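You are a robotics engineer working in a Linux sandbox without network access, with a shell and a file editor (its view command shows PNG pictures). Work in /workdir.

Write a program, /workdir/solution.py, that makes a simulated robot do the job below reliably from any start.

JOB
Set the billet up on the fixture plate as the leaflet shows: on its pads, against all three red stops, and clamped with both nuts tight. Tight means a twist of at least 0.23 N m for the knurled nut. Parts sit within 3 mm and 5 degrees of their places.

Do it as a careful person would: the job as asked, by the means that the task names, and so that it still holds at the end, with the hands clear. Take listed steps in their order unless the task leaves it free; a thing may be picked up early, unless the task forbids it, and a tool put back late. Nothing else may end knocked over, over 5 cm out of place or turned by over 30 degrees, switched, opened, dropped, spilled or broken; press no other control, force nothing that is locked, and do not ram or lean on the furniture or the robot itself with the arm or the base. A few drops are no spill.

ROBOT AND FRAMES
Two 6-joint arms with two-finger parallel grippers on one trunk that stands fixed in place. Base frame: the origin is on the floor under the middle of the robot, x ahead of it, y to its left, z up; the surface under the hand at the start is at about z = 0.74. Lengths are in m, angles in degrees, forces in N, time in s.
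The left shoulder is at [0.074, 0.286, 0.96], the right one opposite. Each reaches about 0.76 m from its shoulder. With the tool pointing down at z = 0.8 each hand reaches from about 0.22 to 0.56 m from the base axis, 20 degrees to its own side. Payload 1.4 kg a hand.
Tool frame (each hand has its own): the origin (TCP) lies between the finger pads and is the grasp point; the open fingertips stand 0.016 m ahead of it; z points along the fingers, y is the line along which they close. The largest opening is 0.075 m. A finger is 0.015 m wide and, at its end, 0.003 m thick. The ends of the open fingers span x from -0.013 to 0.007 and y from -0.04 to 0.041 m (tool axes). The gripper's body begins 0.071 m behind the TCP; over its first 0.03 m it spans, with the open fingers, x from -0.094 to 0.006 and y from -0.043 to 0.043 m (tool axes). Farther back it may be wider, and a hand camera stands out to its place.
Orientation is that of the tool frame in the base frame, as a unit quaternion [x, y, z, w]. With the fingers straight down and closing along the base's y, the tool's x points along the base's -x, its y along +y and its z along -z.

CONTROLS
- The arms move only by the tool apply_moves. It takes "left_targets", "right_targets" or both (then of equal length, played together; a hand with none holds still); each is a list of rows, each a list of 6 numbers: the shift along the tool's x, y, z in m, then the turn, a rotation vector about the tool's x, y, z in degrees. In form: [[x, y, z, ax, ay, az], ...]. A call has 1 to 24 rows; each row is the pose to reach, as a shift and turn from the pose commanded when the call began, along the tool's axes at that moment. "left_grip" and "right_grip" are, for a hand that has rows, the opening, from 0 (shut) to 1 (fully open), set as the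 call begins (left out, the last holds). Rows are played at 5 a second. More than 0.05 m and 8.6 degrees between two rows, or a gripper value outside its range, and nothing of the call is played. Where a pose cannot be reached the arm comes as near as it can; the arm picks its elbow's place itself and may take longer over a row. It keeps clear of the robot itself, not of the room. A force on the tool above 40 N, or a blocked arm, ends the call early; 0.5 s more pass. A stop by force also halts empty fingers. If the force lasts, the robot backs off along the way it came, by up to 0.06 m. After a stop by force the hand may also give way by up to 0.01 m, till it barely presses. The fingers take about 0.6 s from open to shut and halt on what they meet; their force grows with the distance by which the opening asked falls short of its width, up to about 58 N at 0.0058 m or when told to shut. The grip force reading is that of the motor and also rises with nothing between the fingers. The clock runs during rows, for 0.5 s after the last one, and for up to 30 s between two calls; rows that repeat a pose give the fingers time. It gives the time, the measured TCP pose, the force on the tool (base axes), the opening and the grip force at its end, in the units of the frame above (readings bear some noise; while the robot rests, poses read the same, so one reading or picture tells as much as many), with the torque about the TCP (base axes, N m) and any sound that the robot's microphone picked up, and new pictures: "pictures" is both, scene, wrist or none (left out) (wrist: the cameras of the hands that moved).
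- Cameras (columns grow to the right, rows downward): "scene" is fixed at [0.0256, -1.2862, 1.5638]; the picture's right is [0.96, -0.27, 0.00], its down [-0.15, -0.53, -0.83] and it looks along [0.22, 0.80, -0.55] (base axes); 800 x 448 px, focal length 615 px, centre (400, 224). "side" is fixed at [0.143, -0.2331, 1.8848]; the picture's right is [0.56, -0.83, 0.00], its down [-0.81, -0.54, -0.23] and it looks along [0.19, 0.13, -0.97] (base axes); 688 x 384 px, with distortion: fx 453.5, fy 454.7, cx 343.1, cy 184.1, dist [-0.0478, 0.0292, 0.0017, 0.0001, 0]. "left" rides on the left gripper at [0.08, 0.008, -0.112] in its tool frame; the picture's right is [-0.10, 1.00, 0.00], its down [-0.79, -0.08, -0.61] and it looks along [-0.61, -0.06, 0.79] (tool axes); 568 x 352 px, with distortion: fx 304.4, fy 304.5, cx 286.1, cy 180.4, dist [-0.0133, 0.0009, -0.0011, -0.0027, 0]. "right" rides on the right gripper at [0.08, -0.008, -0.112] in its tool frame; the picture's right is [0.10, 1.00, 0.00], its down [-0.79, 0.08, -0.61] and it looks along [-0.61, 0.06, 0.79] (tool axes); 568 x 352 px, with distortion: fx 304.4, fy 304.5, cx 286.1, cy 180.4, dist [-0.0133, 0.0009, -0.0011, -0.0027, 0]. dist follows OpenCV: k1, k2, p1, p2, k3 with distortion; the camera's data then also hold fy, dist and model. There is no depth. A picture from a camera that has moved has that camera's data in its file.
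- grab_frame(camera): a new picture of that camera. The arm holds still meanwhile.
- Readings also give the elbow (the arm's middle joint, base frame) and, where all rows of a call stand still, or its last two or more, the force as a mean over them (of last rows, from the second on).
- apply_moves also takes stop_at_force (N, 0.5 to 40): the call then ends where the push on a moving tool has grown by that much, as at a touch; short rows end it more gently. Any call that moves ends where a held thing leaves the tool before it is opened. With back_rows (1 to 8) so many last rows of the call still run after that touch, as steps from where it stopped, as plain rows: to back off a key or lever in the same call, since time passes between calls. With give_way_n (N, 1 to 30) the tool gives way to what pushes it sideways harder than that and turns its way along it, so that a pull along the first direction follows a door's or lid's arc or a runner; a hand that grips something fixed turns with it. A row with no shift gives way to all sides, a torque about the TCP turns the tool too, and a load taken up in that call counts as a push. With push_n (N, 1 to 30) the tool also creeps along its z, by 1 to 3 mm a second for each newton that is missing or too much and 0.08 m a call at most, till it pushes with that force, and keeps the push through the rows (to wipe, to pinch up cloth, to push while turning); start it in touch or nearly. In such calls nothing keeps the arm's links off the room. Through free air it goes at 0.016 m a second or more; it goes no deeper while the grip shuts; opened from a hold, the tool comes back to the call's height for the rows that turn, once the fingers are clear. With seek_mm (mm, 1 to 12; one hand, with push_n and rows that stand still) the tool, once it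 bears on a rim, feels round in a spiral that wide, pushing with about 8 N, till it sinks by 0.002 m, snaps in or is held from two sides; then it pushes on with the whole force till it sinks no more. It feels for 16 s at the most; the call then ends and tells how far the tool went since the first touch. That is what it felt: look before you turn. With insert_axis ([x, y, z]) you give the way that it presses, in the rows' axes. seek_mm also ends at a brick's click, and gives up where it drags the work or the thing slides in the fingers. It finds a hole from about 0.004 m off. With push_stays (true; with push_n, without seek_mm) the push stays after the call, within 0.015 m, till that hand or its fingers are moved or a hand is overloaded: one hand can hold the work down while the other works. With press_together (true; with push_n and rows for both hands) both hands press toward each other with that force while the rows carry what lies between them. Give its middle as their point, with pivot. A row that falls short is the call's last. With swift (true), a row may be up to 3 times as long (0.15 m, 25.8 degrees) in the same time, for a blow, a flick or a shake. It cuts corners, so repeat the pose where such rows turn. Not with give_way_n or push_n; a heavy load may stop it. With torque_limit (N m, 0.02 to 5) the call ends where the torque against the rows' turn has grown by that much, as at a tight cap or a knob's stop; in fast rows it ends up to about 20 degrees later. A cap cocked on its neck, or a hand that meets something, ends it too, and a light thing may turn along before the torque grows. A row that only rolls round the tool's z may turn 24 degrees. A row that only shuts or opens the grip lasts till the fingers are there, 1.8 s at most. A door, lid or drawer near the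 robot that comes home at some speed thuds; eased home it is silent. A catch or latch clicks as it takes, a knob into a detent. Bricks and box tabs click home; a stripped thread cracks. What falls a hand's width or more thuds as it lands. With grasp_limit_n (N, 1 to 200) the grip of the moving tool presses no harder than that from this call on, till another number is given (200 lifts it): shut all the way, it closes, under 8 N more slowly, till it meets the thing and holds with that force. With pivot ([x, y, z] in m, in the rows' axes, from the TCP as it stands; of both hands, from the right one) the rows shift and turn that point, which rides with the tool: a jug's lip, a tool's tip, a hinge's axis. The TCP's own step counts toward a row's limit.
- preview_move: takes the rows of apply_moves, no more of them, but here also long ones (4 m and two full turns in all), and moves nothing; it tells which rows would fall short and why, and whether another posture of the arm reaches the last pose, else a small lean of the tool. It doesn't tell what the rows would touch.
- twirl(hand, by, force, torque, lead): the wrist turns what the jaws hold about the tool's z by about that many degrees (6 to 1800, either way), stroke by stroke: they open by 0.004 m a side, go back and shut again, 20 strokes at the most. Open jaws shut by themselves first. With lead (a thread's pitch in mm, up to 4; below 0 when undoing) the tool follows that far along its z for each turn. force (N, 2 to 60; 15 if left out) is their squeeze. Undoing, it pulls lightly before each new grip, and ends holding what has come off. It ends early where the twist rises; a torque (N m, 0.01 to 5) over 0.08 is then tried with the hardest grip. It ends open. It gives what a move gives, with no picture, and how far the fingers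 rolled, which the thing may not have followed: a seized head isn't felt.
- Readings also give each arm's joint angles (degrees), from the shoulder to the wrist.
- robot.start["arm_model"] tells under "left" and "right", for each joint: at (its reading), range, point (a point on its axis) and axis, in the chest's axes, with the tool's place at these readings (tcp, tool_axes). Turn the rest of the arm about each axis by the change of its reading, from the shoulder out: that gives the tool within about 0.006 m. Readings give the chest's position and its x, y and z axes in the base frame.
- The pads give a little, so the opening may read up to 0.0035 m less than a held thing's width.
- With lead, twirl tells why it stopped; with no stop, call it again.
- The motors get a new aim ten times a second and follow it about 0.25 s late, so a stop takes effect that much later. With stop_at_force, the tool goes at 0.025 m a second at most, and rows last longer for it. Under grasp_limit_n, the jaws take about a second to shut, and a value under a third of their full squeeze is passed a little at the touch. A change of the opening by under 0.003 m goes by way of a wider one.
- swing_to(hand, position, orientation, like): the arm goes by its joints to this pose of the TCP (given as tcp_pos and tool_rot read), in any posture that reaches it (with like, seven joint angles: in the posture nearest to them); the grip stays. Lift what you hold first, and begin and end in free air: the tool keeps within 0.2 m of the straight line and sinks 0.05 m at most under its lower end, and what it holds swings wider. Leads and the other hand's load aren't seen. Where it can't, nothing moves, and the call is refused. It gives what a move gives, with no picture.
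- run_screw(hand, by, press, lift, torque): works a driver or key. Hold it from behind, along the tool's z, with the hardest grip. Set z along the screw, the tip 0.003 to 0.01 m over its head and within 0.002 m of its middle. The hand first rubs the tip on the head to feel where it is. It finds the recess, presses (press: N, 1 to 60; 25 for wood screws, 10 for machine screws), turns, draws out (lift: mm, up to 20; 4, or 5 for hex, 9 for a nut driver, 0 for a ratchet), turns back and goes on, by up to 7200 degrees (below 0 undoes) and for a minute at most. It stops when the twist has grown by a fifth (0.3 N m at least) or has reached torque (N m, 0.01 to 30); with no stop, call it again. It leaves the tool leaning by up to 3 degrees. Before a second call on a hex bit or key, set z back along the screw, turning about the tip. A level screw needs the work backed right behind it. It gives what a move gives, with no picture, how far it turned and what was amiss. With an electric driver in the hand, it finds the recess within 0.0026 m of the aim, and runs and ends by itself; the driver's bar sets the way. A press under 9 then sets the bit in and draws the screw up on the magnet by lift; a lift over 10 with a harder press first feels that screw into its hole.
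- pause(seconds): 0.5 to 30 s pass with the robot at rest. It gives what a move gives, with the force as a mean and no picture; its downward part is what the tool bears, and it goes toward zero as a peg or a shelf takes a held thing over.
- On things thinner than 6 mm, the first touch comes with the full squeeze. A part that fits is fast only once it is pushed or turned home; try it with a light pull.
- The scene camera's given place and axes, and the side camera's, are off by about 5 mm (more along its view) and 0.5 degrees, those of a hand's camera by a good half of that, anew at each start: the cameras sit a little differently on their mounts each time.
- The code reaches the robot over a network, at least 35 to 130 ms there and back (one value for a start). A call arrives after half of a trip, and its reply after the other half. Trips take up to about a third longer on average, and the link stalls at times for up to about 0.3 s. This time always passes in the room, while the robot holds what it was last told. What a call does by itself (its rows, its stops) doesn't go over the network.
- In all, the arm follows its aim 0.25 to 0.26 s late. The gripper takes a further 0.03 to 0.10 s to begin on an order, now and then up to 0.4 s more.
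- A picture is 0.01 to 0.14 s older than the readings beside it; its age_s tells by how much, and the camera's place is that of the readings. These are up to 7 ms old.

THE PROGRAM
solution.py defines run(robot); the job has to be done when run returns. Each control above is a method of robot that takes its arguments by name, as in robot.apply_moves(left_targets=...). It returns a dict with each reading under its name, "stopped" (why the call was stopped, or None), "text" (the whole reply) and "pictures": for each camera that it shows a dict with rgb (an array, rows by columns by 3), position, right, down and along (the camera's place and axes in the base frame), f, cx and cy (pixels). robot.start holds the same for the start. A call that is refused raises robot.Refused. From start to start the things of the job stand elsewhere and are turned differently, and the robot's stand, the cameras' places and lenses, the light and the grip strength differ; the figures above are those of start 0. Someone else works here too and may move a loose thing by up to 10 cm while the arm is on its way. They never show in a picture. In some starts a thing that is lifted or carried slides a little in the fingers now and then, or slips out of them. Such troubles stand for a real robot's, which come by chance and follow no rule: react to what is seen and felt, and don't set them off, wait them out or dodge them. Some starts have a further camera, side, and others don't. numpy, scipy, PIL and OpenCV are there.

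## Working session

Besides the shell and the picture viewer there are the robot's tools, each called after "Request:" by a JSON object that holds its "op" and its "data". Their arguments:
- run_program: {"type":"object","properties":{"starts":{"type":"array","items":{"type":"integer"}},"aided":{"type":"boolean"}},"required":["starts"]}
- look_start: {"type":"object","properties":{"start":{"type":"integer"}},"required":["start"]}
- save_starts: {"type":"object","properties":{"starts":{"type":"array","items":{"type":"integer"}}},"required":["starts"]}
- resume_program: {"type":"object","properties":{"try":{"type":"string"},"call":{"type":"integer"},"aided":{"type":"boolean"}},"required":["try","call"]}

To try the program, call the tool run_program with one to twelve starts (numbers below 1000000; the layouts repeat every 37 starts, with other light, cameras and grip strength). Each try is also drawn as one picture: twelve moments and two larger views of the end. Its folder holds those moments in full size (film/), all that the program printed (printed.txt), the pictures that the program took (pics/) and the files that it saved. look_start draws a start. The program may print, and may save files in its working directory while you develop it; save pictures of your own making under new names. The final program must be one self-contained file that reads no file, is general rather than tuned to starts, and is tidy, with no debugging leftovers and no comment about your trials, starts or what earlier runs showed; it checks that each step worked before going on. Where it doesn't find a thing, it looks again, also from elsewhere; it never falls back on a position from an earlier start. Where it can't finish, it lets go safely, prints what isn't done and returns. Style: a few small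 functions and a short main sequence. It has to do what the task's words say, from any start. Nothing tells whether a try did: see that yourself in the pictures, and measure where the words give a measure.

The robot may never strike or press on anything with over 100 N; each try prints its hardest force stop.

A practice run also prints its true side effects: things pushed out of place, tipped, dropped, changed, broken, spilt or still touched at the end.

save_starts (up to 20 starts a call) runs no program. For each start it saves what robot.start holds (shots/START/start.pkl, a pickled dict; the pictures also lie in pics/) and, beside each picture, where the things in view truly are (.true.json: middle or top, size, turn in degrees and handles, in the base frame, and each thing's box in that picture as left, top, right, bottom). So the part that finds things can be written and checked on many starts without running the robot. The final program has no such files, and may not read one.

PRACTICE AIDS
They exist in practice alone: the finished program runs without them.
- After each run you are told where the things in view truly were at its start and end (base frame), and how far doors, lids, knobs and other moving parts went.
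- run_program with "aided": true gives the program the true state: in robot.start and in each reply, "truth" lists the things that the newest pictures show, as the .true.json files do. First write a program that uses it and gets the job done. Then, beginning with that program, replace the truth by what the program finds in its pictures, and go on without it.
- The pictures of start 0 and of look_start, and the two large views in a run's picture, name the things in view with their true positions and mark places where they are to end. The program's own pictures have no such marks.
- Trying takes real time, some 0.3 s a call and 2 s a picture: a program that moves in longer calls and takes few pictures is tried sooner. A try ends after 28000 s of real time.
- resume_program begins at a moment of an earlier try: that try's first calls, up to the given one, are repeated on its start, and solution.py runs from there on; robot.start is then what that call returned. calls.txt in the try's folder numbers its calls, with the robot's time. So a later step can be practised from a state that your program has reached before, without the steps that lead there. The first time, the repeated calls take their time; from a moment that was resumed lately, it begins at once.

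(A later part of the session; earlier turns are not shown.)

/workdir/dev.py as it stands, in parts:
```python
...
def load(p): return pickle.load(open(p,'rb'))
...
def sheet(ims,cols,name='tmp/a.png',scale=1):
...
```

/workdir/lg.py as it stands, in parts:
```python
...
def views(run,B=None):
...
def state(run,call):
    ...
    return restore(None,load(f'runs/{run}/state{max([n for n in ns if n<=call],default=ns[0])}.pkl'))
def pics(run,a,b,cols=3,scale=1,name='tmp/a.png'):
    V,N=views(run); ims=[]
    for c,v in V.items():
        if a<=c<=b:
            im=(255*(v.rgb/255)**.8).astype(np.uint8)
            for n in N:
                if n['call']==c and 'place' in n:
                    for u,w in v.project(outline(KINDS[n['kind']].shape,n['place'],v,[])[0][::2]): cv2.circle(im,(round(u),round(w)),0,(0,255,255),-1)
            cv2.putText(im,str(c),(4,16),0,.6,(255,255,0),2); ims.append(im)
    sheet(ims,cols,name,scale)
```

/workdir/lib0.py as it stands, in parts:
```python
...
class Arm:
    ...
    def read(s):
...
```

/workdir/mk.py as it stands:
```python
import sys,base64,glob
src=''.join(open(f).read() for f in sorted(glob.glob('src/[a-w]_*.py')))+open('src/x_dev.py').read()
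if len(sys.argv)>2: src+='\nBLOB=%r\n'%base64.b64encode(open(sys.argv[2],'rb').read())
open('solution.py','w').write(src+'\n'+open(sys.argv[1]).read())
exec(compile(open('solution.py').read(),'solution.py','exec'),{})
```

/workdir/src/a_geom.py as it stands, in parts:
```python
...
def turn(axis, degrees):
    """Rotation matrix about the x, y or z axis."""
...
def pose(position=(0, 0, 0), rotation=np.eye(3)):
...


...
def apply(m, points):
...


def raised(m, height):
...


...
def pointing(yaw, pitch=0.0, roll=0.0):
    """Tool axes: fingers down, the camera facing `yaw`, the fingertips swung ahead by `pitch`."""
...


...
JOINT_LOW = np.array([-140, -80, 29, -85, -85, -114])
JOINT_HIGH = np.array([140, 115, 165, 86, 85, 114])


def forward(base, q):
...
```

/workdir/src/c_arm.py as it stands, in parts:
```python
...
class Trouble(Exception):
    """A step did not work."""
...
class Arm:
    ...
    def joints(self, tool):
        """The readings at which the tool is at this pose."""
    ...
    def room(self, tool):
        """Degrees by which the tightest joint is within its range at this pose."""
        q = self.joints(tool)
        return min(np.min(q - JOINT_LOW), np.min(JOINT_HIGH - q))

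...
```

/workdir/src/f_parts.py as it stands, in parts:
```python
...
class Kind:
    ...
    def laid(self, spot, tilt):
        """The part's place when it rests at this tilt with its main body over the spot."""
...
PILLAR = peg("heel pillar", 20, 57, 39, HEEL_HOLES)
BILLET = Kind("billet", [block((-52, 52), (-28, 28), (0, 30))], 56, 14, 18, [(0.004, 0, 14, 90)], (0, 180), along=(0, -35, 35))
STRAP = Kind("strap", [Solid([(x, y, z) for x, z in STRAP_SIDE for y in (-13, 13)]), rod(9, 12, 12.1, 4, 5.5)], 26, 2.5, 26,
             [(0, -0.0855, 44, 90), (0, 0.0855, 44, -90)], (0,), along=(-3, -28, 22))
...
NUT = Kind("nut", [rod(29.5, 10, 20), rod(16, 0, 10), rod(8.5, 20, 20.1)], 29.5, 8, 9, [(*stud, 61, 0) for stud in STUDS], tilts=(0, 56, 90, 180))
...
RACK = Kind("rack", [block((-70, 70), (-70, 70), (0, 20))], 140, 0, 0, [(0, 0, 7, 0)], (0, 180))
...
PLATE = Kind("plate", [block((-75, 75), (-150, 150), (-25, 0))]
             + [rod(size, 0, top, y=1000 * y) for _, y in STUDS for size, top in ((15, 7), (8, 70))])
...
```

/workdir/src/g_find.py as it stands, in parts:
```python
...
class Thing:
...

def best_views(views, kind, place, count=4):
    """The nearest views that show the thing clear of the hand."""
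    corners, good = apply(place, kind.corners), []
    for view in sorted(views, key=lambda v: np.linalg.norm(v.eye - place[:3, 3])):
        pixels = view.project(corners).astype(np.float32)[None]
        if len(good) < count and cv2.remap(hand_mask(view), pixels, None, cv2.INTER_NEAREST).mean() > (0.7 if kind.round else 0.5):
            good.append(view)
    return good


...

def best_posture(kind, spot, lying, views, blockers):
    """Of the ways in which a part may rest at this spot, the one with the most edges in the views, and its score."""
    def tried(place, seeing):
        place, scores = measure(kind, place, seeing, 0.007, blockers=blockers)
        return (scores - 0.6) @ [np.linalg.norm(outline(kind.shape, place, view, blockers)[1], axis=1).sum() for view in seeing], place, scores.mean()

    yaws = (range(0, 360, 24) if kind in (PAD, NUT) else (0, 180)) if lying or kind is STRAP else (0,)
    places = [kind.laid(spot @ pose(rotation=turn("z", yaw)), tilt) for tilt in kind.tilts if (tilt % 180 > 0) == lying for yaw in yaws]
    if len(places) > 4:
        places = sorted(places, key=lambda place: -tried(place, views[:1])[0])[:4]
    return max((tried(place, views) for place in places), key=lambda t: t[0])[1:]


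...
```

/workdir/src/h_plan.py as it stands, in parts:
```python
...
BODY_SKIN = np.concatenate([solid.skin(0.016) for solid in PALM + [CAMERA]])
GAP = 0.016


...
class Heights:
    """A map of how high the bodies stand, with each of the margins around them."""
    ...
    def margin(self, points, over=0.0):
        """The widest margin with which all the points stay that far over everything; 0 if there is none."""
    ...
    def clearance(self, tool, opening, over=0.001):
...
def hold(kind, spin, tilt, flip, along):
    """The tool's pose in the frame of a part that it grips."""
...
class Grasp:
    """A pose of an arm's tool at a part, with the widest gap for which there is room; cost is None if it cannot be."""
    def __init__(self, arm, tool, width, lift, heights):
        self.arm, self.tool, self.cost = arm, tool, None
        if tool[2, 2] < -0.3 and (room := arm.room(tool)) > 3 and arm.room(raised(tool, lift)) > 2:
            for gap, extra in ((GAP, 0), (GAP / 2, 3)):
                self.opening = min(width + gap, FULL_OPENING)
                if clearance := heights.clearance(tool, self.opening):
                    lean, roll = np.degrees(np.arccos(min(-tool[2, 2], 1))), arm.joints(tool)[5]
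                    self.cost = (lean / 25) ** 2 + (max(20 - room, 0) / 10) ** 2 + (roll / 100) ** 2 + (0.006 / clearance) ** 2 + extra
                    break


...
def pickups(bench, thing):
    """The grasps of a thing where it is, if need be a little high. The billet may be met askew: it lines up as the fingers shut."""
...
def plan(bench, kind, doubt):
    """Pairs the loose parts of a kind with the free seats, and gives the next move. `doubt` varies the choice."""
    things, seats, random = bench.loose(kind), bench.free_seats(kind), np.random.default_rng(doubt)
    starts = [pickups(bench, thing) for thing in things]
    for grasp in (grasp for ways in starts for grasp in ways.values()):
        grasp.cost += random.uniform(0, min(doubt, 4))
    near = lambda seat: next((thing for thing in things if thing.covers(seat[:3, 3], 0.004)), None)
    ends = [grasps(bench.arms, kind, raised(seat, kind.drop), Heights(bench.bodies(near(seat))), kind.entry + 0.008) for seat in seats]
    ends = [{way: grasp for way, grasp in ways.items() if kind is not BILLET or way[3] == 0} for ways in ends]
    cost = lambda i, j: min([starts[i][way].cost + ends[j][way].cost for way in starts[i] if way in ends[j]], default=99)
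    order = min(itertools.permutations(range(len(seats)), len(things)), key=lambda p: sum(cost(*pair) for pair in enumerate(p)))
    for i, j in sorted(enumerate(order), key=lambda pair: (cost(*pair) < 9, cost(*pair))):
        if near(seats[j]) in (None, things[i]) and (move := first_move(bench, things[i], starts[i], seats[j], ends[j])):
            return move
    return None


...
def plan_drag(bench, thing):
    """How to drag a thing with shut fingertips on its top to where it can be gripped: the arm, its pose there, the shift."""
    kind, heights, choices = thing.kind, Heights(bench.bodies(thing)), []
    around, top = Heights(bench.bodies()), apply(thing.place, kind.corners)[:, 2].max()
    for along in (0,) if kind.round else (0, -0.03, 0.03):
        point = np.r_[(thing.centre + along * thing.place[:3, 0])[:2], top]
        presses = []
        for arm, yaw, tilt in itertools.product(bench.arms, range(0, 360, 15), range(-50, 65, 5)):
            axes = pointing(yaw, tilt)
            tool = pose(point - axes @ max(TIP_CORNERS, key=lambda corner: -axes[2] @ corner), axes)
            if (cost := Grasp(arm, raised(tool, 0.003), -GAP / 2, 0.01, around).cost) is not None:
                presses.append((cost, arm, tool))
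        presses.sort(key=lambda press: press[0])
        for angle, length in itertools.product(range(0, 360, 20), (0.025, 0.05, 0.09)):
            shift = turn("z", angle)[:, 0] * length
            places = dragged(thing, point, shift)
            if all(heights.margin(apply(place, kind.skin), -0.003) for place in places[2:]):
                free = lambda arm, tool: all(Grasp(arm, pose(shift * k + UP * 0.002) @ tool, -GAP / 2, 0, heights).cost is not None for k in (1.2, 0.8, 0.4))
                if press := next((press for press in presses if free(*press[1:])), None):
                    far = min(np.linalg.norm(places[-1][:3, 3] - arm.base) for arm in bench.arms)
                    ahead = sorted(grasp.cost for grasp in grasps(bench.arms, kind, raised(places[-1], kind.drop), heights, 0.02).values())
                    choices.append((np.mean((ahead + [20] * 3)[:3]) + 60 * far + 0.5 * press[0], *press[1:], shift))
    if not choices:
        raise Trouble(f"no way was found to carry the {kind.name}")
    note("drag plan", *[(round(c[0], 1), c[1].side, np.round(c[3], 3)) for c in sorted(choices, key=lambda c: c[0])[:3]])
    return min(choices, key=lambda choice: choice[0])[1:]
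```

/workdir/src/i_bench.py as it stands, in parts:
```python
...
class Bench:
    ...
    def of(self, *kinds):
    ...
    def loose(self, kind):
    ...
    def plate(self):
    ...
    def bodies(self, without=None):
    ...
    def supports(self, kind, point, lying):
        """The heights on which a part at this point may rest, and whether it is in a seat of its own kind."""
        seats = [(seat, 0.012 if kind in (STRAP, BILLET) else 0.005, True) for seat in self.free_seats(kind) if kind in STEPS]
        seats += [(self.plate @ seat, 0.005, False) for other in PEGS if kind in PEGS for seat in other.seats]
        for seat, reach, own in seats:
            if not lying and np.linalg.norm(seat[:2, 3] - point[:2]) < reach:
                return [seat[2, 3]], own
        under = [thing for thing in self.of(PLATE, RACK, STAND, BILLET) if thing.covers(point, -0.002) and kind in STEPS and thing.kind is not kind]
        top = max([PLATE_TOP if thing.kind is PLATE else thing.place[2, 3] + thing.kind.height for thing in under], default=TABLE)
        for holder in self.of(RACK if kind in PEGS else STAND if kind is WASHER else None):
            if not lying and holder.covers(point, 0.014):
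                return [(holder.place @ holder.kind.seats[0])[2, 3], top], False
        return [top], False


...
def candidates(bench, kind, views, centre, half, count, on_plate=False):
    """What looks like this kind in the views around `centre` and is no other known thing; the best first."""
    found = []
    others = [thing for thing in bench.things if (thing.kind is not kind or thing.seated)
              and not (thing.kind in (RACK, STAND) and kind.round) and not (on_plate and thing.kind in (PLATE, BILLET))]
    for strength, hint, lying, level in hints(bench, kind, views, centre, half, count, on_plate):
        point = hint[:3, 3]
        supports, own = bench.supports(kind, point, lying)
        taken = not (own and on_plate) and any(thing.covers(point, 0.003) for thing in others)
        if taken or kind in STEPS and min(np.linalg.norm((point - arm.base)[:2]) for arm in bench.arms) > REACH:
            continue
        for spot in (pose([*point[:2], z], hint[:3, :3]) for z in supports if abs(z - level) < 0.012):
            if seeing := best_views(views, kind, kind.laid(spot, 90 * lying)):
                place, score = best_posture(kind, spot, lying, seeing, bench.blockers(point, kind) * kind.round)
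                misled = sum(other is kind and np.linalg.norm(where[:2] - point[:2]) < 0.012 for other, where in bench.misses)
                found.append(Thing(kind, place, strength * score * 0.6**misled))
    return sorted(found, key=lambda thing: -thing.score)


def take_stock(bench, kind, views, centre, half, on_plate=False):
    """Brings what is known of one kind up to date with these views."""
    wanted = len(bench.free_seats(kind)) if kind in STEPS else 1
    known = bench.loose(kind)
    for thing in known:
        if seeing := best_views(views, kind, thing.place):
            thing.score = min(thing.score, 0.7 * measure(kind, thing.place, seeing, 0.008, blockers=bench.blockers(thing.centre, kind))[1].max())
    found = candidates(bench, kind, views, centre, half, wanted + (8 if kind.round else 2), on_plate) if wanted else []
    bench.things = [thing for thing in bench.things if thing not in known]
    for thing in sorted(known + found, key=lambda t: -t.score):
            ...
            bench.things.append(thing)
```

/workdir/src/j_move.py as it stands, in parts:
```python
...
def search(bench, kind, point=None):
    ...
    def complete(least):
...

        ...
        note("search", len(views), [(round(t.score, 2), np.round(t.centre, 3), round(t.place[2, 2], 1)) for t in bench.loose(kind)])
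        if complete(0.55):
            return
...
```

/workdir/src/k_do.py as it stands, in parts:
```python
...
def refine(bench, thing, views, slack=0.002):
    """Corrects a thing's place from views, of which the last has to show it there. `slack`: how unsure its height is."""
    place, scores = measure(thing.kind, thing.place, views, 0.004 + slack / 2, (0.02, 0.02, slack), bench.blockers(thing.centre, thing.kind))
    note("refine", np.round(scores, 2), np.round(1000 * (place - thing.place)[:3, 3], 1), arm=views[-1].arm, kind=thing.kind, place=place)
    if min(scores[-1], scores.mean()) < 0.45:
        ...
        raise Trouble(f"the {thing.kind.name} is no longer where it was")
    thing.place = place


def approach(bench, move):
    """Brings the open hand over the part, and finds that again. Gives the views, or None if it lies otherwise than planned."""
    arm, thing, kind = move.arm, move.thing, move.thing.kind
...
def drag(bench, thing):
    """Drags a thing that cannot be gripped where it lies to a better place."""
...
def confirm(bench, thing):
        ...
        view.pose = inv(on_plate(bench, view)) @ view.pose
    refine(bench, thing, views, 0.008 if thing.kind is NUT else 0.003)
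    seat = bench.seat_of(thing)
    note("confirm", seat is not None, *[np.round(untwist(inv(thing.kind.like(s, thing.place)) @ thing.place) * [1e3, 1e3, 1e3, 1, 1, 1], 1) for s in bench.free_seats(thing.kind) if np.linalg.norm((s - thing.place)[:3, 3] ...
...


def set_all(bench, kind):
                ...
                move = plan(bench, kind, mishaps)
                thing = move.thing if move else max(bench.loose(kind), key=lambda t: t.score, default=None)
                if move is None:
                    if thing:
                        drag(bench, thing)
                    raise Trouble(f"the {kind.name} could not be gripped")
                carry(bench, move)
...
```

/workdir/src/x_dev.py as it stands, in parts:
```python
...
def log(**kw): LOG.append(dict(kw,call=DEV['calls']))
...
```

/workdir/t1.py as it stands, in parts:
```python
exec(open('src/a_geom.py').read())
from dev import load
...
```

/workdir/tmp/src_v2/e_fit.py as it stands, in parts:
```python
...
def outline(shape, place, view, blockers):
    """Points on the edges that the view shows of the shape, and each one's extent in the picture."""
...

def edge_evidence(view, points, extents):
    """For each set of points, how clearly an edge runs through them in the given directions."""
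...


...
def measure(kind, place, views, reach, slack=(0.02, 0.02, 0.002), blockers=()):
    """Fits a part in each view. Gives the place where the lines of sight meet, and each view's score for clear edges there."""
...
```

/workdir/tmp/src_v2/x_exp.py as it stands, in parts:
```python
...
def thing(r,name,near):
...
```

View /workdir/runs/027_start28/film.png

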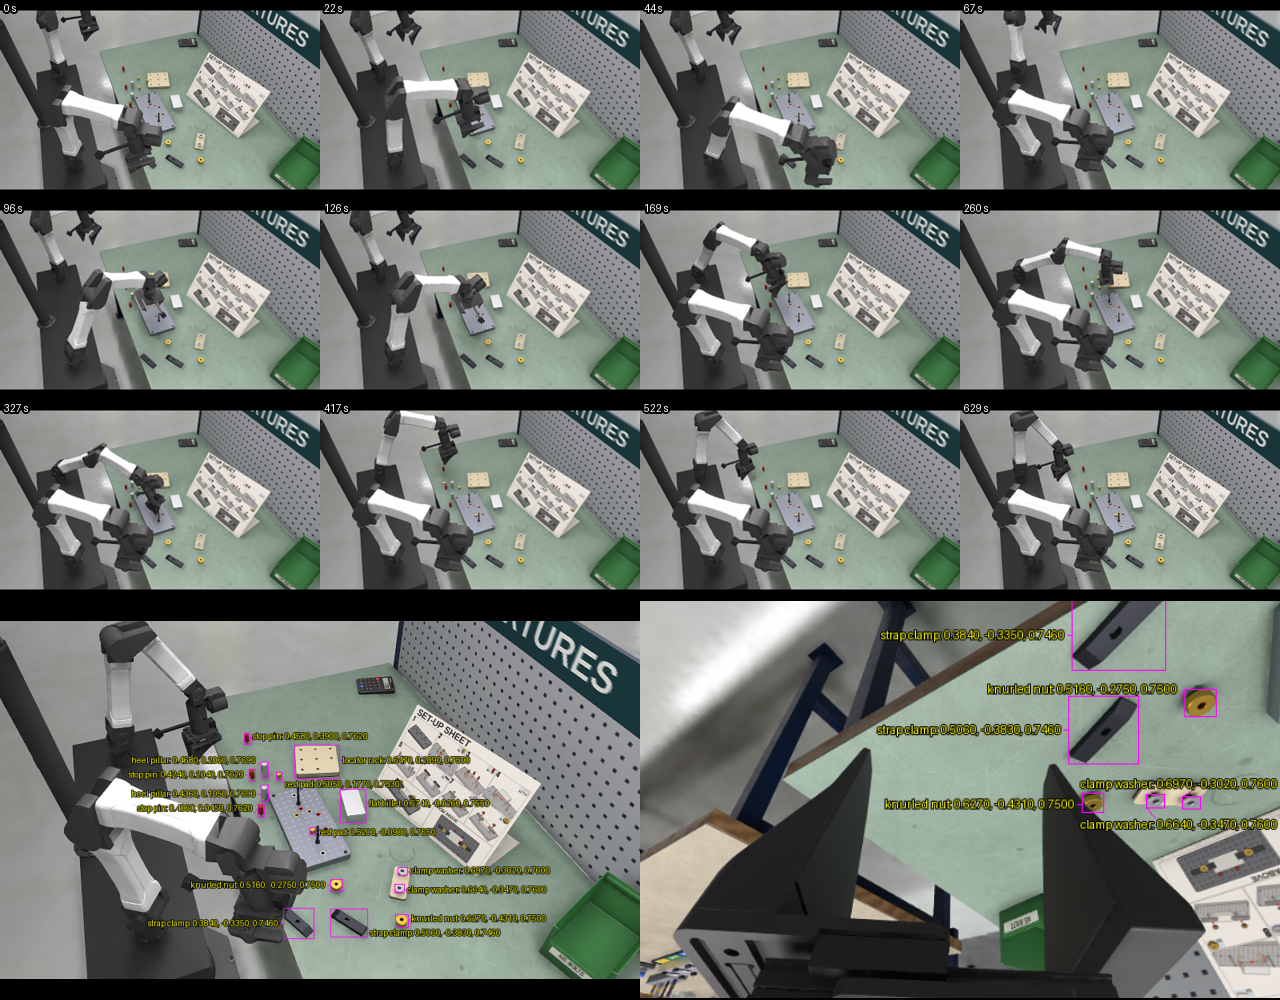

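```bash
cd /workdir && grep -v "checkpoint" runs/027_start6/notes.txt | cut -c1-200 | grep -vE "plugs" | sed -n 1,32p; grep -v "checkpoint" runs/027_start7/notes.txt | cut -c1-200 | grep -vE "plugs" | sed -n 20,50p; python - <<'E'
exec(open('lg.py').read())
ims=[]
for run,cs in (('027_start28',(97,99,103)),('027_start6',range(130,142)),('027_start7',range(158,169))):
    V,N=views(run)
    for c in cs:
        if c in V:
            im=(255*(V[c].rgb/255)**.8).astype(np.uint8); cv2.putText(im,run[4:]+' '+str(c),(4,16),0,.6,(255,255,0),2); ims.append(im)
sheet(ims,3,'tmp/a.png',0.8)
E
```

```text
103 stock [11, 11] lea0.86 rac1.71 was1.15 bil1.23 str1.23 str1.18 nut2.12 nut1.74 sto1.52 sto1.46 sto1.34 pad1.49 pad1.37 pad1.01 was1.51 was1.47 hee0.75 hee0.66
103 plan pad left (0, 0, 0) 0.1 0.3 direct
108 approach [(1.3, array([ 0.1, -0.2, -0.1]))]
108 refine [1.75 1.87] [0. 0. 0.]
112 refine [1.73 1.87 1.67] [-0.3  0.  -0.4]
114 gripped 0.0144 [-0.3  1.1  0.1]
119 line up [ 0.6  0.4 -0.3] [1.51 1.6  1.52 0.57 0.58] [-0.9 -0.2 -0.6]
123 insert 0 0 [-0.5  0.5] [ 0.5 -0.3 -1.5] [ 0. -0.  3.]
130 refine [2.21 1.84] [ 0.2  0.1 -0.3]
130 confirm True [ 0.2  0.1 -0.3  0.   0.   0. ]
130 plan pad right (-5, 0, 0) 1.4 1.6 direct
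141 approach []
141 refine [1.66 0.  ] [ 0.5 -0.1 -0. ]
141 TROUBLE the pad is no longer where it was
153 search 3 [(1.28, array([0.184, 0.229, 0.753]), 1.0), (1.06, array([0.184, 0.25 , 0.748]), 0.0)]
153 plan pad left (-10, 0, 0) 1.7 2.1 direct
161 approach [(0.6, array([ 0.3, -0.7,  0. ]))]
161 refine [2.26 0.  ] [-0.  0.  0.]
161 TROUBLE the pad is no longer where it was
172 search 3 [(0.76, array([0.184, 0.25 , 0.748]), 0.0), (0.58, array([ 0.319, -0.088,  0.765]), 1.0)]
176 refine [0.15 1.43] [-2.2 -3.2 -1.3]
176 confirm False [-3.4 -2.3 -1.3  0.   0.   0. ]
176 plan pad right (-10, 0, 0) 0.6 0.9 direct
186 approach [(1.15, array([3. , 2.5, 0.8]))]
186 refine [1.17 1.71] [ 0.1  0.  -0.4]
194 refine [1.79 1.14] [ 0.1 -0.4 -0.4]
194 TROUBLE no way was found to carry the pad
204 search 3 [(1.15, array([ 0.32 , -0.088,  0.765]), -1.0), (1.1, array([ 0.339, -0.008,  0.765]), -1.0)]
213 refine [1.74 1.17] [-0.1 -0.9 -0.6]
213 TROUBLE no way was found to carry the pad
223 search 3 [(1.17, array([ 0.321, -0.088,  0.765]), -1.0), (0.91, array([ 0.339, -0.008,  0.765]), -1.0)]
232 refine [1.77 1.04] [-0.6 -0.9 -0.7]
161 plan pad left (5, 0, 0) 0.4 0.8 direct
168 approach [(0.71, array([ 0.1, -0.8, -0.1]))]
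168 refine [2.31 0.  ] [-0.  0.  0.]
168 TROUBLE the pad is no longer where it was
176 search 3 [(1.1, array([0.206, 0.132, 0.754]), 1.0)]
176 plan pad left (5, 0, 0) 0.6 1.1 direct
184 approach []
184 refine [2.27 0.  ] [-0.3 -0.1  0. ]
184 TROUBLE the pad is no longer where it was
192 search 3 [(0.67, array([0.206, 0.132, 0.753]), 1.0)]
192 plan pad left (-5, 0, 0) 0.6 1.5 direct
200 approach [(0.77, array([ 0.3, -0.7, -0.1]))]
200 refine [2.29 2.1 ] [ 0.  -0.  -0.1]
203 refine [2.29 2.1  0.  ] [ 0.  -0.  -0.1]
205 TROUBLE the pad is no longer where it was
213 search 3 [(0.39, array([0.206, 0.132, 0.753]), 1.0)]
215 CALL right hand out of reach, approached as far as the arm can: row 8 (row 8: the arm would meet the robot's body; short by 0.024 m and 6.0 degrees)
215 TROUBLE the right arm was stopped on its way: out of reach
225 search 3 [(0.4, array([0.206, 0.132, 0.753]), 1.0)]
227 CALL right hand out of reach, approached as far as the arm can: row 8 (row 8: the arm would meet the robot's body; short by 0.023 m and 6.0 degrees)
227 TROUBLE the right arm was stopped on its way: out of reach
227 END Traceback (most recent call last):
  File "solution.py", line 1513, in run
    for kind in STEPS: set_all(bench,kind)
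                       ~~~~~~~^^^^^^^^^^^^
  File "solution.py", line 1408, in set_all
    raise Trouble(f"a {kind.name} is not in its place")
<run_path>.Trouble: a pad is not in its place
```

View /workdir/tmp/a.png

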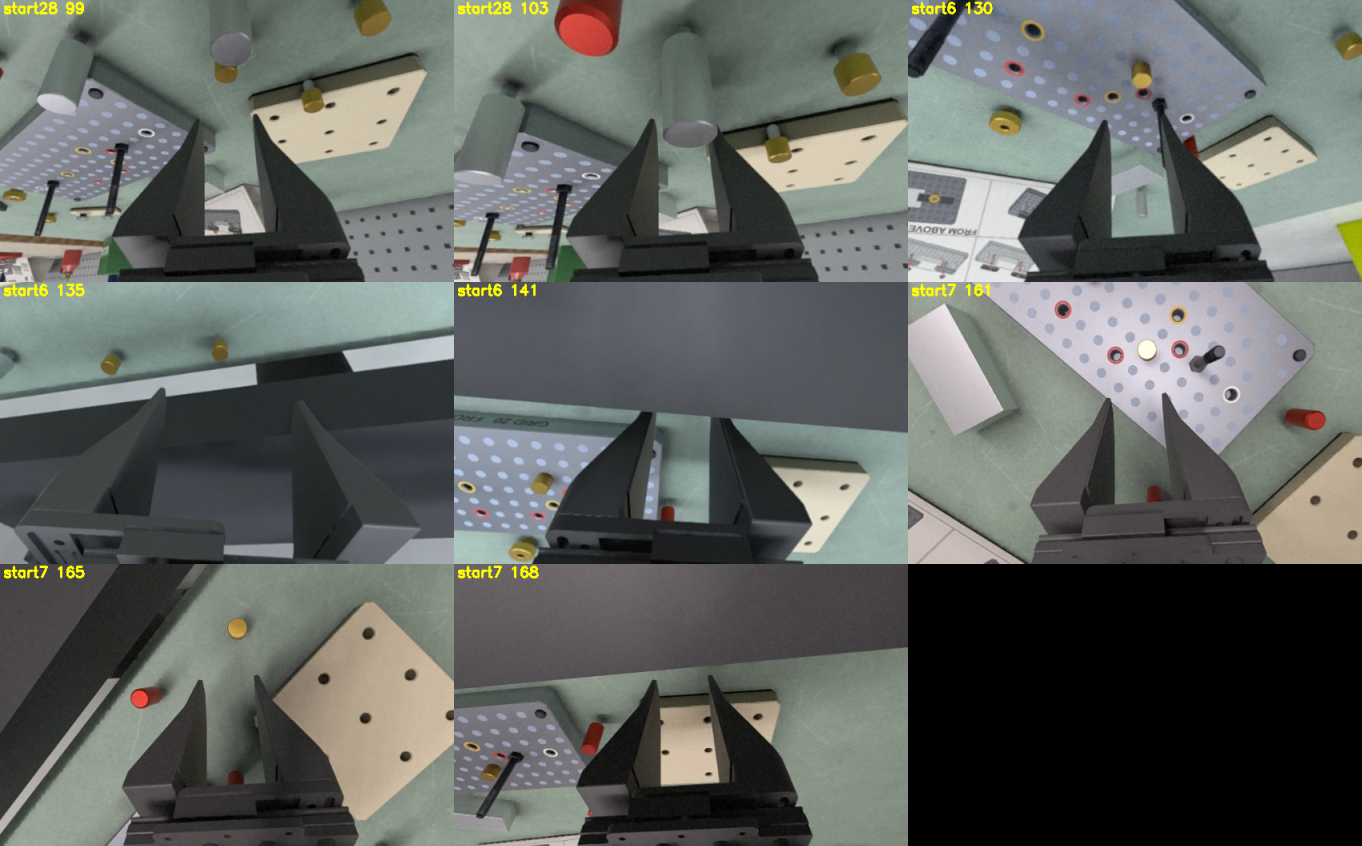

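```bash
cd /workdir && python - <<'E'
exec(open('lg.py').read())
import pickle
S=pickle.load(open(glob.glob('shots/*/start.pkl')[0],'rb'))
for j in S['arm_model']['left']['joints'] if 'joints' in S['arm_model']['left'] else S['arm_model']['left'].items(): print(j)
B=state('027_start23',392)
A=B.arms[1]
t=Thing(PILLAR,pose([0.762,0.086,0.74]))
for tilt in range(50,100,5):
    best=max((A.room(t.place@hold(PILLAR,s,tilt,0,0)),s) for s in range(0,360,3))
    tool=t.place@hold(PILLAR,best[1],tilt,0,0)
    print(tilt,best,A.joints(tool),A.room(raised(tool,0.02)),tool[:3,3]*1000, Heights(B.bodies()[:]).clearance(tool,0.036))
E
grep -h "out of reach" runs/02[45]*/notes.txt | cut -c1-250 | head
```

```text
('at', [40.65, 10.51, 0.0, 84.17, 85.22, 89.65, 40.45])
('range', [[-148.0, 173.0], [-88.0, 118.0], [0.0, 0.0], [2.0, 175.0], [-88.0, 88.0], [2.0, 178.0], [-118.0, 118.0]])
('point', [[0.06, 0.3, -0.0409], [0.0752, 0.287, 0.0], [0.0752, 0.287, 0.0], [0.1117, 0.2556, 0.2596], [0.3007, 0.0933, 0.2994], [0.3308, 0.0675, 0.2254], [0.3007, 0.093, 0.1901]])
('axis', [[0.0, 0.0, -1.0], [0.6515, 0.7587, 0.0], [0.0, 0.0, 0.0], [0.6515, 0.7587, 0.0], [0.6515, 0.7587, 0.0], [0.7587, -0.6515, 0.0016], [0.0027, 0.0057, 1.0]])
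('slides', [False, False, False, False, False, False, False])
('tcp', [0.2563, 0.0925, 0.0592])
('tool_axes', [[-1.0, 0.0035, 0.0027], [0.0035, 1.0, -0.0057], [-0.0027, -0.0057, -1.0]])
50 (-300.7462617333488, 342) [ -16.47   87.85 -271.75  313.68    1.24    1.  ] -310.3974948325796 [754.17  88.54 794.26] 0.016
55 (-162.52063486912056, 342) [ -16.44   89.38 -133.52  168.95    1.31    0.91] -167.6368364802601 [753.47  88.77 793.5 ] 0.016
60 (-42.88198560750805, 342) [-16.42  91.18 -13.88  42.36   1.37   0.81] -43.052233438735556 [752.83  88.98 792.63] 0.0
65 (6.5899106441368644, 342) [-16.4   82.46  35.59  -3.44   1.42   0.7 ] 7.366401717458821 [752.26  89.16 791.65] 0.0
70 (16.707644203035542, 342) [-16.38  79.79  45.71 -15.91   1.47   0.59] 17.85869535463315 [751.76  89.33 790.58] 0.0
75 (22.6367320861237, 342) [-16.37  79.36  51.64 -26.42   1.5    0.47] 24.1770360235667 [751.35  89.46 789.42] 0.0
80 (26.055303459964136, 342) [-16.36  80.28  55.06 -35.78   1.51   0.35] 28.017782569794903 [751.01  89.57 788.18] 0.0
85 (27.463874876527917, 342) [-16.35  82.27  56.46 -44.19   1.51   0.22] 29.901140854171103 [750.76  89.65 786.87] 0.0
90 (27.013641638423174, 342) [-16.34  85.19  56.01 -51.67   1.5    0.09] 30.007797348060862 [750.59  89.71 785.5 ] 0.0
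95 (24.653048742905362, 342) [-16.34  89.    53.65 -58.11   1.48  -0.03] 27.267028500901475 [750.51  89.73 784.08] 0.0
511 CALL right hand out of reach, approached as far as the arm can: row 15 (row 15: joint 3 at its end (1 is at the shoulder); short by 0.004 m and 0.0 degrees)
519 CALL right hand out of reach, approached as far as the arm can: row 12 (row 12: joint 3 at its end (1 is at the shoulder); short by 0.004 m and 0.0 degrees)
522 CALL right hand out of reach, approached as far as the arm can: row 1 (row 1: joint 3 at its end (1 is at the shoulder); short by 0.006 m and 1.0 degrees)
522 TROUBLE the right arm was stopped on its way: out of reach
524 CALL right hand out of reach, approached as far as the arm can: row 3 (row 3: joint 3, 4 at its end (1 is at the shoulder); short by 0.024 m and 4.0 degrees)
524 TROUBLE the right arm was stopped on its way: out of reach
526 CALL right hand out of reach, approached as far as the arm can: row 1 (row 1: joint 3, 4 at its end (1 is at the shoulder); short by 0.03 m and 5.0 degrees)
529 CALL right hand out of reach, approached as far as the arm can: row 1 (row 1: joint 3, 4 at its end (1 is at the shoulder); short by 0.03 m and 5.0 degrees)
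531 CALL right hand out of reach, approached as far as the arm can: row 1 (row 1: joint 3, 4 at its end (1 is at the shoulder); short by 0.026 m and 5.0 degrees)
533 CALL right hand out of reach, approached as far as the arm can: row 1 (row 1: joint 3, 4 at its end (1 is at the shoulder); short by 0.023 m and 6.0 degrees)
```

```bash
cd /workdir && python - <<'E'
exec(open('lg.py').read())
L=load('runs/027_start7/log.pkl')
for l in L:
    if 'raw' in l and 213<=l['call']<=217: print(l['call'],l['fn'],l['rows'],l['raw']['right_tcp_pos'],l['raw']['right_joint angles'])
B=state('027_start7',205)
for t in B.things[1:]: print(t.kind.name,t.centre*1000,t.seated)
# confirm scores
import collections
S=collections.defaultdict(list)
for d in sorted(glob.glob('runs/02[5-7]_*')):
    lines=open(d+'/notes.txt').read().split('\n')
    kind=None
    for a,b in zip(lines,lines[1:]):
        if ' plan ' in a and 'drag' not in a: kind=a.split(' plan ')[1].split(' left')[0].split(' right')[0]
        if 'confirm True' in b: S[kind].append(min(map(float,a.split('[')[1].split(']')[0].split())))
for k,v in S.items(): print(k,len(v),np.sort(v)[:8],np.median(v))
E
```

```text
213 apply_moves [0, 1] [0.2279, 0.1277, 0.933] [70.3, 40.5, 0.0, 59.3, 77.2, 79.9, -94.4]
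214 apply_moves [0, 1] [0.2282, 0.1274, 0.9376] [70.3, 40.6, 0.0, 58.2, 78.3, 79.9, -94.4]
215 apply_moves [0, 10] [0.097, 0.1122, 1.0283] [97.5, 21.7, 0.0, 72.8, 77.5, 107.0, -99.1]
216 swing_to [0, 0] [0.0975, 0.1121, 1.0278] [97.4, 21.8, 0.0, 72.8, 77.6, 107.0, -99.1]
217 apply_moves [0, 24] [0.3672, -0.2617, 1.0142] [16.2, 5.3, 0.0, 91.9, 71.9, 97.5, -38.3]
plate [ 315.4  -150.95  800.  ] False
leaflet [ 611.4  -156.95  880.  ] False
billet [ 463.66 -237.17  754.98] False
strap [ 219.74 -463.1   746.19] False
strap [ 274.08 -355.68  746.23] False
nut [ 318.73 -608.83  750.08] False
nut [ 349.67 -480.44  750.18] False
stop [184.57  40.03 762.38] False
stop [292.25  28.11 762.57] False
stop [433.22 -18.74 762.37] False
pad [ 335.62 -111.06  765.5 ] True
pad [ 315.18 -190.95  765.5 ] True
washer [ 443.57 -423.71  760.75] False
washer [ 448.61 -367.86  760.73] False
heel pillar [455.74  64.59 768.44] False
heel pillar [507.53  -2.84 768.6 ] False
rack [338.32 146.04 750.11] False
washer stand [ 448.21 -396.25  743.21] False
pad 72 [1.31 1.33 1.36 1.49 1.54 1.54 1.56 1.57] 1.85
stop 66 [1.68 1.77 1.8  1.81 1.83 1.83 1.83 1.86] 2.0149999999999997
billet 17 [1.24 1.25 1.32 1.36 1.36 1.38 1.39 1.42] 1.44
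heel pillar 32 [0.66 0.71 0.73 0.74 0.75 0.76 0.82 0.83] 1.04
strap 29 [1.17 1.21 1.22 1.26 1.27 1.27 1.29 1.34] 1.45
washer 28 [1.38 1.54 1.54 1.55 1.58 1.6  1.61 1.62] 1.69
nut 28 [1.74 1.78 1.81 1.88 1.9  1.9  1.9  1.92] 1.9649999999999999
```

```bash
cd /workdir && cp -r src tmp/src_v3 && python - <<'E'
import re
def sub(f,a,b,n=1):
    s=open(f).read(); assert s.count(a)>=1,(f,a); open(f,'w').write(s.replace(a,b) if n==0 else s.replace(a,b,n))
# inward swing limit
sub('src/c_arm.py','''        return min(np.min(q - JOINT_LOW), np.min(JOINT_HIGH - q))''','''        return min(np.min(q - JOINT_LOW), np.min(JOINT_HIGH - q), INWARD + q[0] * np.sign(self.base[1]))''')
sub('src/a_geom.py','''JOINT_HIGH = np.array([140, 115, 165, 86, 85, 114])
''','''JOINT_HIGH = np.array([140, 115, 165, 86, 85, 114])
INWARD = 83  # degrees that an arm may swing toward the other before it meets the trunk
''')
# hidden views
sub('src/e_fit.py','''def edge_evidence(''','''def outline_length(shape, place, view, blockers=()):
    return np.linalg.norm(outline(shape, place, view, blockers)[1], axis=1).sum()


def unhidden(shape, place, view, blockers):
    """Whether the blockers leave much of the shape in view."""
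    return outline_length(shape, place, view, blockers) > 20 + 0.35 * outline_length(shape, place, view)


def edge_evidence(''')
sub('src/g_find.py','''def best_views(views, kind, place, count=4):
    """The nearest views that show the thing clear of the hand."""''','''def best_views(views, kind, place, blockers=(), count=4):
    """The nearest views that show the thing clear of the hand and of the blockers."""''')
sub('src/g_find.py','''            good.append(view)
''','''            if not blockers or unhidden(kind.shape, place, view, blockers):
                good.append(view)
''')
sub('src/g_find.py','''def best_posture(kind, spot, lying, views, blockers):
    """Of the ways in which a part may rest at this spot, the one with the most edges in the views, and its score."""''','''def best_posture(kind, spot, tilts, views, blockers):
    """Of the ways in which a part may rest at this spot, the one with the most edges in the views, and its score."""''')
sub('src/g_find.py','''[np.linalg.norm(outline(kind.shape, place, view, blockers)[1], axis=1).sum() for view in seeing]''','''[outline_length(kind.shape, place, view, blockers) for view in seeing]''')
sub('src/g_find.py','''if lying or kind is STRAP else (0,)
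    places = [kind.laid(spot @ pose(rotation=turn("z", yaw)), tilt) for tilt in kind.tilts if (tilt % 180 > 0) == lying for yaw in yaws]''','''if tilts[0] or kind is STRAP else (0,)
    places = [kind.laid(spot @ pose(rotation=turn("z", yaw)), tilt) for tilt in tilts for yaw in yaws]''')
sub('src/i_bench.py','''        """The heights on which a part at this point may rest, and whether it is in a seat of its own kind."""
''','''        """The heights on which a part at this point may rest, each with its possible tilts; and whether it is in a seat of its kind."""
        tilts = [tilt for tilt in kind.tilts if (tilt % 180 > 0) == lying]
''')
sub('src/i_bench.py','''                return [seat[2, 3]], own''','''                return [(seat[2, 3], tilts if kind is NUT else [0])], own''')
sub('src/i_bench.py','''                return [(holder.place @ holder.kind.seats[0])[2, 3], top], False
        return [top], False''','''                return [((holder.place @ holder.kind.seats[0])[2, 3], [0]), (top, tilts)], False
        return [(top, tilts)], False''')
sub('src/i_bench.py','''        for spot in (pose([*point[:2], z], hint[:3, :3]) for z in supports if abs(z - level) < 0.012):
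            if seeing := best_views(views, kind, kind.laid(spot, 90 * lying)):
                place, score = best_posture(kind, spot, lying, seeing, bench.blockers(point, kind) * kind.round)
''','''        for z, tilts in supports:
            spot, blockers = pose([*point[:2], z], hint[:3, :3]), bench.blockers(point, kind) * kind.round
            if abs(z - level) < 0.012 and (seeing := best_views(views, kind, kind.laid(spot, 90 * lying), blockers)):
                place, score = best_posture(kind, spot, tilts, seeing, blockers)
''')
sub('src/i_bench.py','''        if seeing := best_views(views, kind, thing.place):
            thing.score = min(thing.score, 0.7 * measure(kind, thing.place, seeing, 0.008, blockers=bench.blockers(thing.centre, kind))[1].max())''','''        blockers = bench.blockers(thing.centre, kind)
        if seeing := best_views(views, kind, thing.place, blockers):
            thing.score = min(thing.score, 0.7 * measure(kind, thing.place, seeing, 0.008, blockers=blockers)[1].max())''')
sub('src/k_do.py','''    """Corrects a thing's place from views, of which the last has to show it there. `slack`: how unsure its height is."""
    place, scores = measure(thing.kind, thing.place, views, 0.004 + slack / 2, (0.02, 0.02, slack), bench.blockers(thing.centre, thing.kind))
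''','''    """Corrects a thing's place from views, of which the last has to show it there; gives the least score. `slack`: how unsure its height is."""
    blockers = bench.blockers(thing.centre, thing.kind)
    views = [view for view in views if unhidden(thing.kind.shape, thing.place, view, blockers)] or views
    place, scores = measure(thing.kind, thing.place, views, 0.004 + slack / 2, (0.02, 0.02, slack), blockers)
''')
sub('src/k_do.py','''    thing.place = place


def approach''','''    thing.place = place
    return scores.min()


def approach''')
sub('src/k_do.py','''    refine(bench, thing, views, 0.008 if thing.kind is NUT else 0.003)
''','''    if refine(bench, thing, views, 0.008 if thing.kind is NUT else 0.003) < 0.45:
        raise Trouble(f"the {thing.kind.name} is not seen in its place")
''')
# line of sight
sub('src/h_plan.py','''                    self.cost = (lean / 25) ** 2 + (max(20 - room, 0) / 10) ** 2 + (roll / 100) ** 2 + (0.006 / clearance) ** 2 + extra
''','''                    blind = not heights.margin(apply(tool, SIGHT_LINE), -0.004)
                    self.cost = (lean / 25) ** 2 + (max(20 - room, 0) / 10) ** 2 + (roll / 100) ** 2 + (0.006 / clearance) ** 2 + extra + 2.5 * blind
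''')
sub('src/h_plan.py','''GAP = 0.016
''','''SIGHT_LINE = np.linspace([0.008, 0, 0], [0.08, 0, -0.112], 16)
GAP = 0.016
''')
sub('src/h_plan.py','''    ends = [{way: grasp for way, grasp in ways.items() if kind is not BILLET or way[3] == 0} for ways in ends]
    cost = lambda i, j: min([starts[i][way].cost + ends[j][way].cost for way in starts[i] if way in ends[j]], default=99)
''','''    ends = [{way: grasp for way, grasp in ways.items() if kind is not BILLET or way[3] == 0} for ways in ends]
    free = lambda i, j: near(seats[j]) in (None, things[i])
    cost = functools.cache(lambda i, j: min([starts[i][way].cost + ends[j][way].cost for way in starts[i] if way in ends[j]], default=99) if free(i, j) else 999)
''')
sub('src/h_plan.py','''        if near(seats[j]) in (None, things[i]) and (move''','''        if free(i, j) and (move''')
# drag
sub('src/h_plan.py','''        for arm, yaw, tilt in itertools.product(bench.arms, range(0, 360, 15), range(-50, 65, 5)):
            axes = pointing(yaw, tilt)
''','''        for arm, yaw, tilt, roll in itertools.product(bench.arms, range(0, 360, 15), range(-50, 75, 5), (0, -90, 90)):
            axes = pointing(yaw, tilt) @ turn("z", roll)
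''')
sub('src/h_plan.py','''            if all(heights.margin(apply(place, kind.skin), -0.003) for place in places[2:]):
''','''            if places[-1][0, 3] > min(point[0], bench.plate[0, 3] - 0.05) and all(heights.margin(apply(place, kind.skin), -0.003) for place in places[2:]):
''')
sub('src/k_do.py','''                thing = move.thing if move else max(bench.loose(kind), key=lambda t: t.score, default=None)
                if move is None:
                    if thing:
                        drag(bench, thing)
''','''                thing = move.thing if move else max(bench.loose(kind), key=lambda t: t.score, default=None)
                if move is None:
                    if thing and not (kind.round and pickups(bench, thing)):
                        drag(bench, thing)
''')
E
cat > tmp/d23.py <<'E'
exec(open('lg.py').read())
B=state('027_start23',386)
for t in B.loose(PILLAR): print(t.centre*1000)
t=B.loose(PILLAR)[0]
t0=time.time(); arm,tool,shift=plan_drag(B,t); print(time.time()-t0,arm.side,arm.joints(tool),tool[:3,3]*1000,shift)
E
python - < tmp/d23.py; ls runs/027_start23/*.pkl; python - < tmp/es.py; cat tmp/m5.py
```

```text
[760.    82.42 768.52]
drag plan (49.5, 'left', array([-0.09,  0.  ,  0.  ])) (53.5, 'left', array([-0.05,  0.  ,  0.  ])) (65.2, 'left', array([-0.03,  0.  ,  0.  ]))
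1.4968235492706299 left [-21.43  79.49  41.5   -9.92 -20.28  -7.71] [747.19  82.42 808.6 ] [-0.09  0.    0.  ]
runs/027_start23/log.pkl
runs/027_start23/state116.pkl
runs/027_start23/state121.pkl
runs/027_start23/state164.pkl
runs/027_start23/state169.pkl
runs/027_start23/state195.pkl
runs/027_start23/state202.pkl
runs/027_start23/state230.pkl
runs/027_start23/state235.pkl
runs/027_start23/state262.pkl
runs/027_start23/state269.pkl
runs/027_start23/state289.pkl
runs/027_start23/state294.pkl
runs/027_start23/state321.pkl
runs/027_start23/state352.pkl
runs/027_start23/state357.pkl
runs/027_start23/state378.pkl
runs/027_start23/state384.pkl
runs/027_start23/state392.pkl
runs/027_start23/state408.pkl
runs/027_start23/state424.pkl
runs/027_start23/state440.pkl
runs/027_start23/state456.pkl
runs/027_start23/state94.pkl
026_start2 stop 3 0.9 [(0.56, [40, -40, -13]), (0.5, [40, 20, -13]), (0.32, [4, 61, -13])]
026_start2 billet 2 0.7 [(0.28, [-31, 85, 0]), (0.26, [-48, -57, 0]), (0.2, [6, 1, 14])]
026_start2 heel pillar 2 8.3 [(0.7, [42, 69, 10]), (0.49, [37, 127, 10]), (0.28, [45, 124, 10])]
026_start2 strap 2 0.8 [(0.4, [-63, 93, 0]), (0.24, [-14, 82, 44]), (0.11, [-1, 87, 44])]
026_start2 washer 2 0.7 [(0.68, [57, 138, 0]), (0.56, [-61, 139, 0]), (0.4, [58, 139, 0])]
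026_start2 nut 3 0.2 [(0.29, [2, 82, 61])]
026_start33 stop 2 0.4 [(0.54, [40, -40, -13]), (0.5, [0, 59, -13]), (0.49, [40, 20, -13])]
026_start33 billet 3 0.6 [(0.3, [-42, -63, 0]), (0.28, [3, 104, 0]), (0.11, [9, 0, 14])]
026_start33 heel pillar 2 6.0 [(0.72, [-10, 149, -15]), (0.45, [3, 118, -13]), (0.4, [-18, 4, 10])]
026_start33 strap 2 0.8 [(0.1, [23, -62, 0]), (0.02, [1, -87, 44])]
026_start33 washer 2 0.7 [(0.63, [57, 138, 0]), (0.5, [-1, -75, 56]), (0.39, [58, 138, 0])]
026_start33 nut 2 1.0 [(0.49, [-3, 74, 81]), (0.32, [-2, -72, 61])]
026_start27 stop 2 0.6 [(0.64, [2, 60, -13]), (0.37, [42, -40, -13]), (0.35, [40, 20, -13])]
026_start27 billet 3 0.7 [(0.27, [0, 1, 14]), (0.22, [-24, -29, 0]), (0.12, [-3, 100, 0])]
026_start27 heel pillar 2 7.1 [(0.36, [-17, 62, 10]), (0.28, [24, 129, 10]), (0.26, [52, 152, 10])]
026_start27 strap 3 0.7 [(0.27, [5, 86, 44]), (0.13, [-10, 96, 0])]
026_start27 washer 3 1.1 [(0.59, [58, -138, 0]), (0.46, [58, 137, 0]), (0.4, [-59, -137, 0])]
026_start27 nut 3 0.2 [(0.16, [7, 77, 61])]
from prep import *
C=np.array([.51,-.06,0]); H=(.39,.66)
for st in STARTS:
    B,V,T=survey(st)
    TT=[Thing(*truth_place(t)) for t in T if t['name']!='leaflet']; t0=time.time()
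    L=find_leaflet(V,B.plate); B.things.append(L); print('==',st,L.place[:2,3],round(heading(L.place[:,0])),round(L.score,2))
    for K in SIGNS:
        out=[]; need=1 if K in (RACK,STAND) else len(K.seats)
        cs=candidates(B,K,V,C,H,need+(2 if not K.round else 8)); k=0
        for th in cs:
            if any(t.covers(th.centre,.006) for t in B.of(K)): continue
            n=min(TT,key=lambda t:np.linalg.norm(t.centre-th.centre)); d=np.linalg.norm(n.centre-th.centre)
            ok=n.kind is K and d<.03 and abs(n.place[2,2]-th.place[2,2])<.3 and (K is not STRAP or n.place[:3,0]@th.place[:3,0]>.9)
            out.append(f"{'*' if ok else '' if d>.022 else n.kind.name[:3]}{'L' if abs(th.place[2,2])<.5 else 'I' if th.place[2,2]<0 else 'U'}{th.score:.2f}")
            if k<need: B.things.append(th)
            k+=1
        print(f'{K.name[:4]}',*out[:need+2],end=' | ')
    print(round(time.time()-t0),'s')
```

```bash
cd /workdir && cat > tmp/d23.py <<'E'
exec(open('lg.py').read())
B=state('027_start23',386)
t=B.loose(PILLAR)[0]; H=Heights(B.bodies(t)); A=B.arms[1]
for rise in (0,.004,.007,.009):
  for tilt in (60,62.5,65,67.5,70,72):
    ok=[(s,round(g.cost,1),round(A.room(g.tool))) for s in range(-60,30,5) if (g:=Grasp(A,raised(t.place,rise)@hold(PILLAR,s,tilt,0,0),.02,.02,H)).cost is not None]
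    if ok: print(rise,tilt,ok)
print(t.place[:3,:3], [ (x.kind.name,x.centre) for x in B.of(RACK,PLATE)])
E
python - < tmp/d23.py
```

```text
0.007 67.5 [(0, 10.8, 4)]
0.009 67.5 [(0, 10.7, 4)]
[[1. 0. 0.]
 [0. 1. 0.]
 [0. 0. 1.]] [('plate', array([ 0.52, -0.1 ,  0.8 ])), ('rack', array([0.54, 0.19, 0.75]))]
```

```bash
cd /workdir && sed -i 's/if complete(0.55):/if complete(0.8):/' src/j_move.py && python mk.py tmp/r1.py runs/027_start23/state384.pkl
```

```text
(no output)
```

Request:
{"op": "resume_program", "data": {"try": "runs/027_start23", "call": 384, "aided": true}}

```text
start 23: the program ran to its end; ended at 1153 s after 161 calls; force stops 0; side effects: none; picture: runs/028_start23/film.png
truly, at the start (base frame, m): rest pad middle [0.43, 0.289, 0.753], turned 137.0 degrees; rest pad middle [0.399, 0.236, 0.753], turned -58.0 degrees; rest pad middle [0.381, 0.184, 0.753], turned 17.0 degrees; stop pin middle [0.401, 0.119, 0.762], turned 83.0 degrees; stop pin middle [0.425, -0.161, 0.762], turned 2.0 degrees; stop pin middle [0.502, 0.08, 0.762], turned -156.0 degrees; heel pillar middle [0.762, 0.086, 0.769], turned 72.0 degrees; heel pillar middle [0.387, -0.104, 0.769], turned -116.0 degrees; flat billet middle [0.651, -0.076, 0.755], turned -53.0 degrees; strap clamp middle [0.521, -0.439, 0.746], turned 145.0 degrees; clamp washer middle [0.664, -0.236, 0.76], turned -109.0 degrees; strap clamp middle [0.416, -0.381, 0.746], turned 115.0 degrees; clamp washer middle [0.645, -0.289, 0.76], turned -109.0 degrees; knurled nut middle [0.53, -0.281, 0.75], turned 162.0 degrees; knurled nut middle [0.515, -0.358, 0.75], turned -31.0 degrees; locator rack middle [0.54, 0.19, 0.75], turned -90.0 degrees
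truly, at the end (base frame, m): rest pad middle [0.52, -0.14, 0.765], turned 92.0 degrees; rest pad middle [0.54, -0.06, 0.765], turned -73.0 degrees; rest pad middle [0.5, -0.06, 0.765], turned 2.0 degrees; stop pin middle [0.561, -0.14, 0.774], turned 53.0 degrees; stop pin middle [0.52, -0.039, 0.774], turned -118.0 degrees; stop pin middle [0.561, -0.08, 0.774], turned -172.0 degrees; heel pillar middle [0.75, 0.085, 0.75], turned 93.0 degrees; heel pillar middle [0.52, -0.22, 0.78], turned 169.0 degrees; flat billet middle [0.525, -0.099, 0.793], turned -91.0 degrees; strap clamp middle [0.521, -0.439, 0.746], turned 145.0 degrees; clamp washer middle [0.664, -0.236, 0.76], turned -109.0 degrees; strap clamp middle [0.416, -0.381, 0.746], turned 115.0 degrees; clamp washer middle [0.645, -0.289, 0.76], turned -109.0 degrees; knurled nut middle [0.53, -0.281, 0.75], turned 162.0 degrees; knurled nut middle [0.515, -0.358, 0.75], turned -31.0 degrees; locator rack middle [0.54, 0.19, 0.75], turned -90.0 degrees
a heel pillar is not in its place
545 274 121
```

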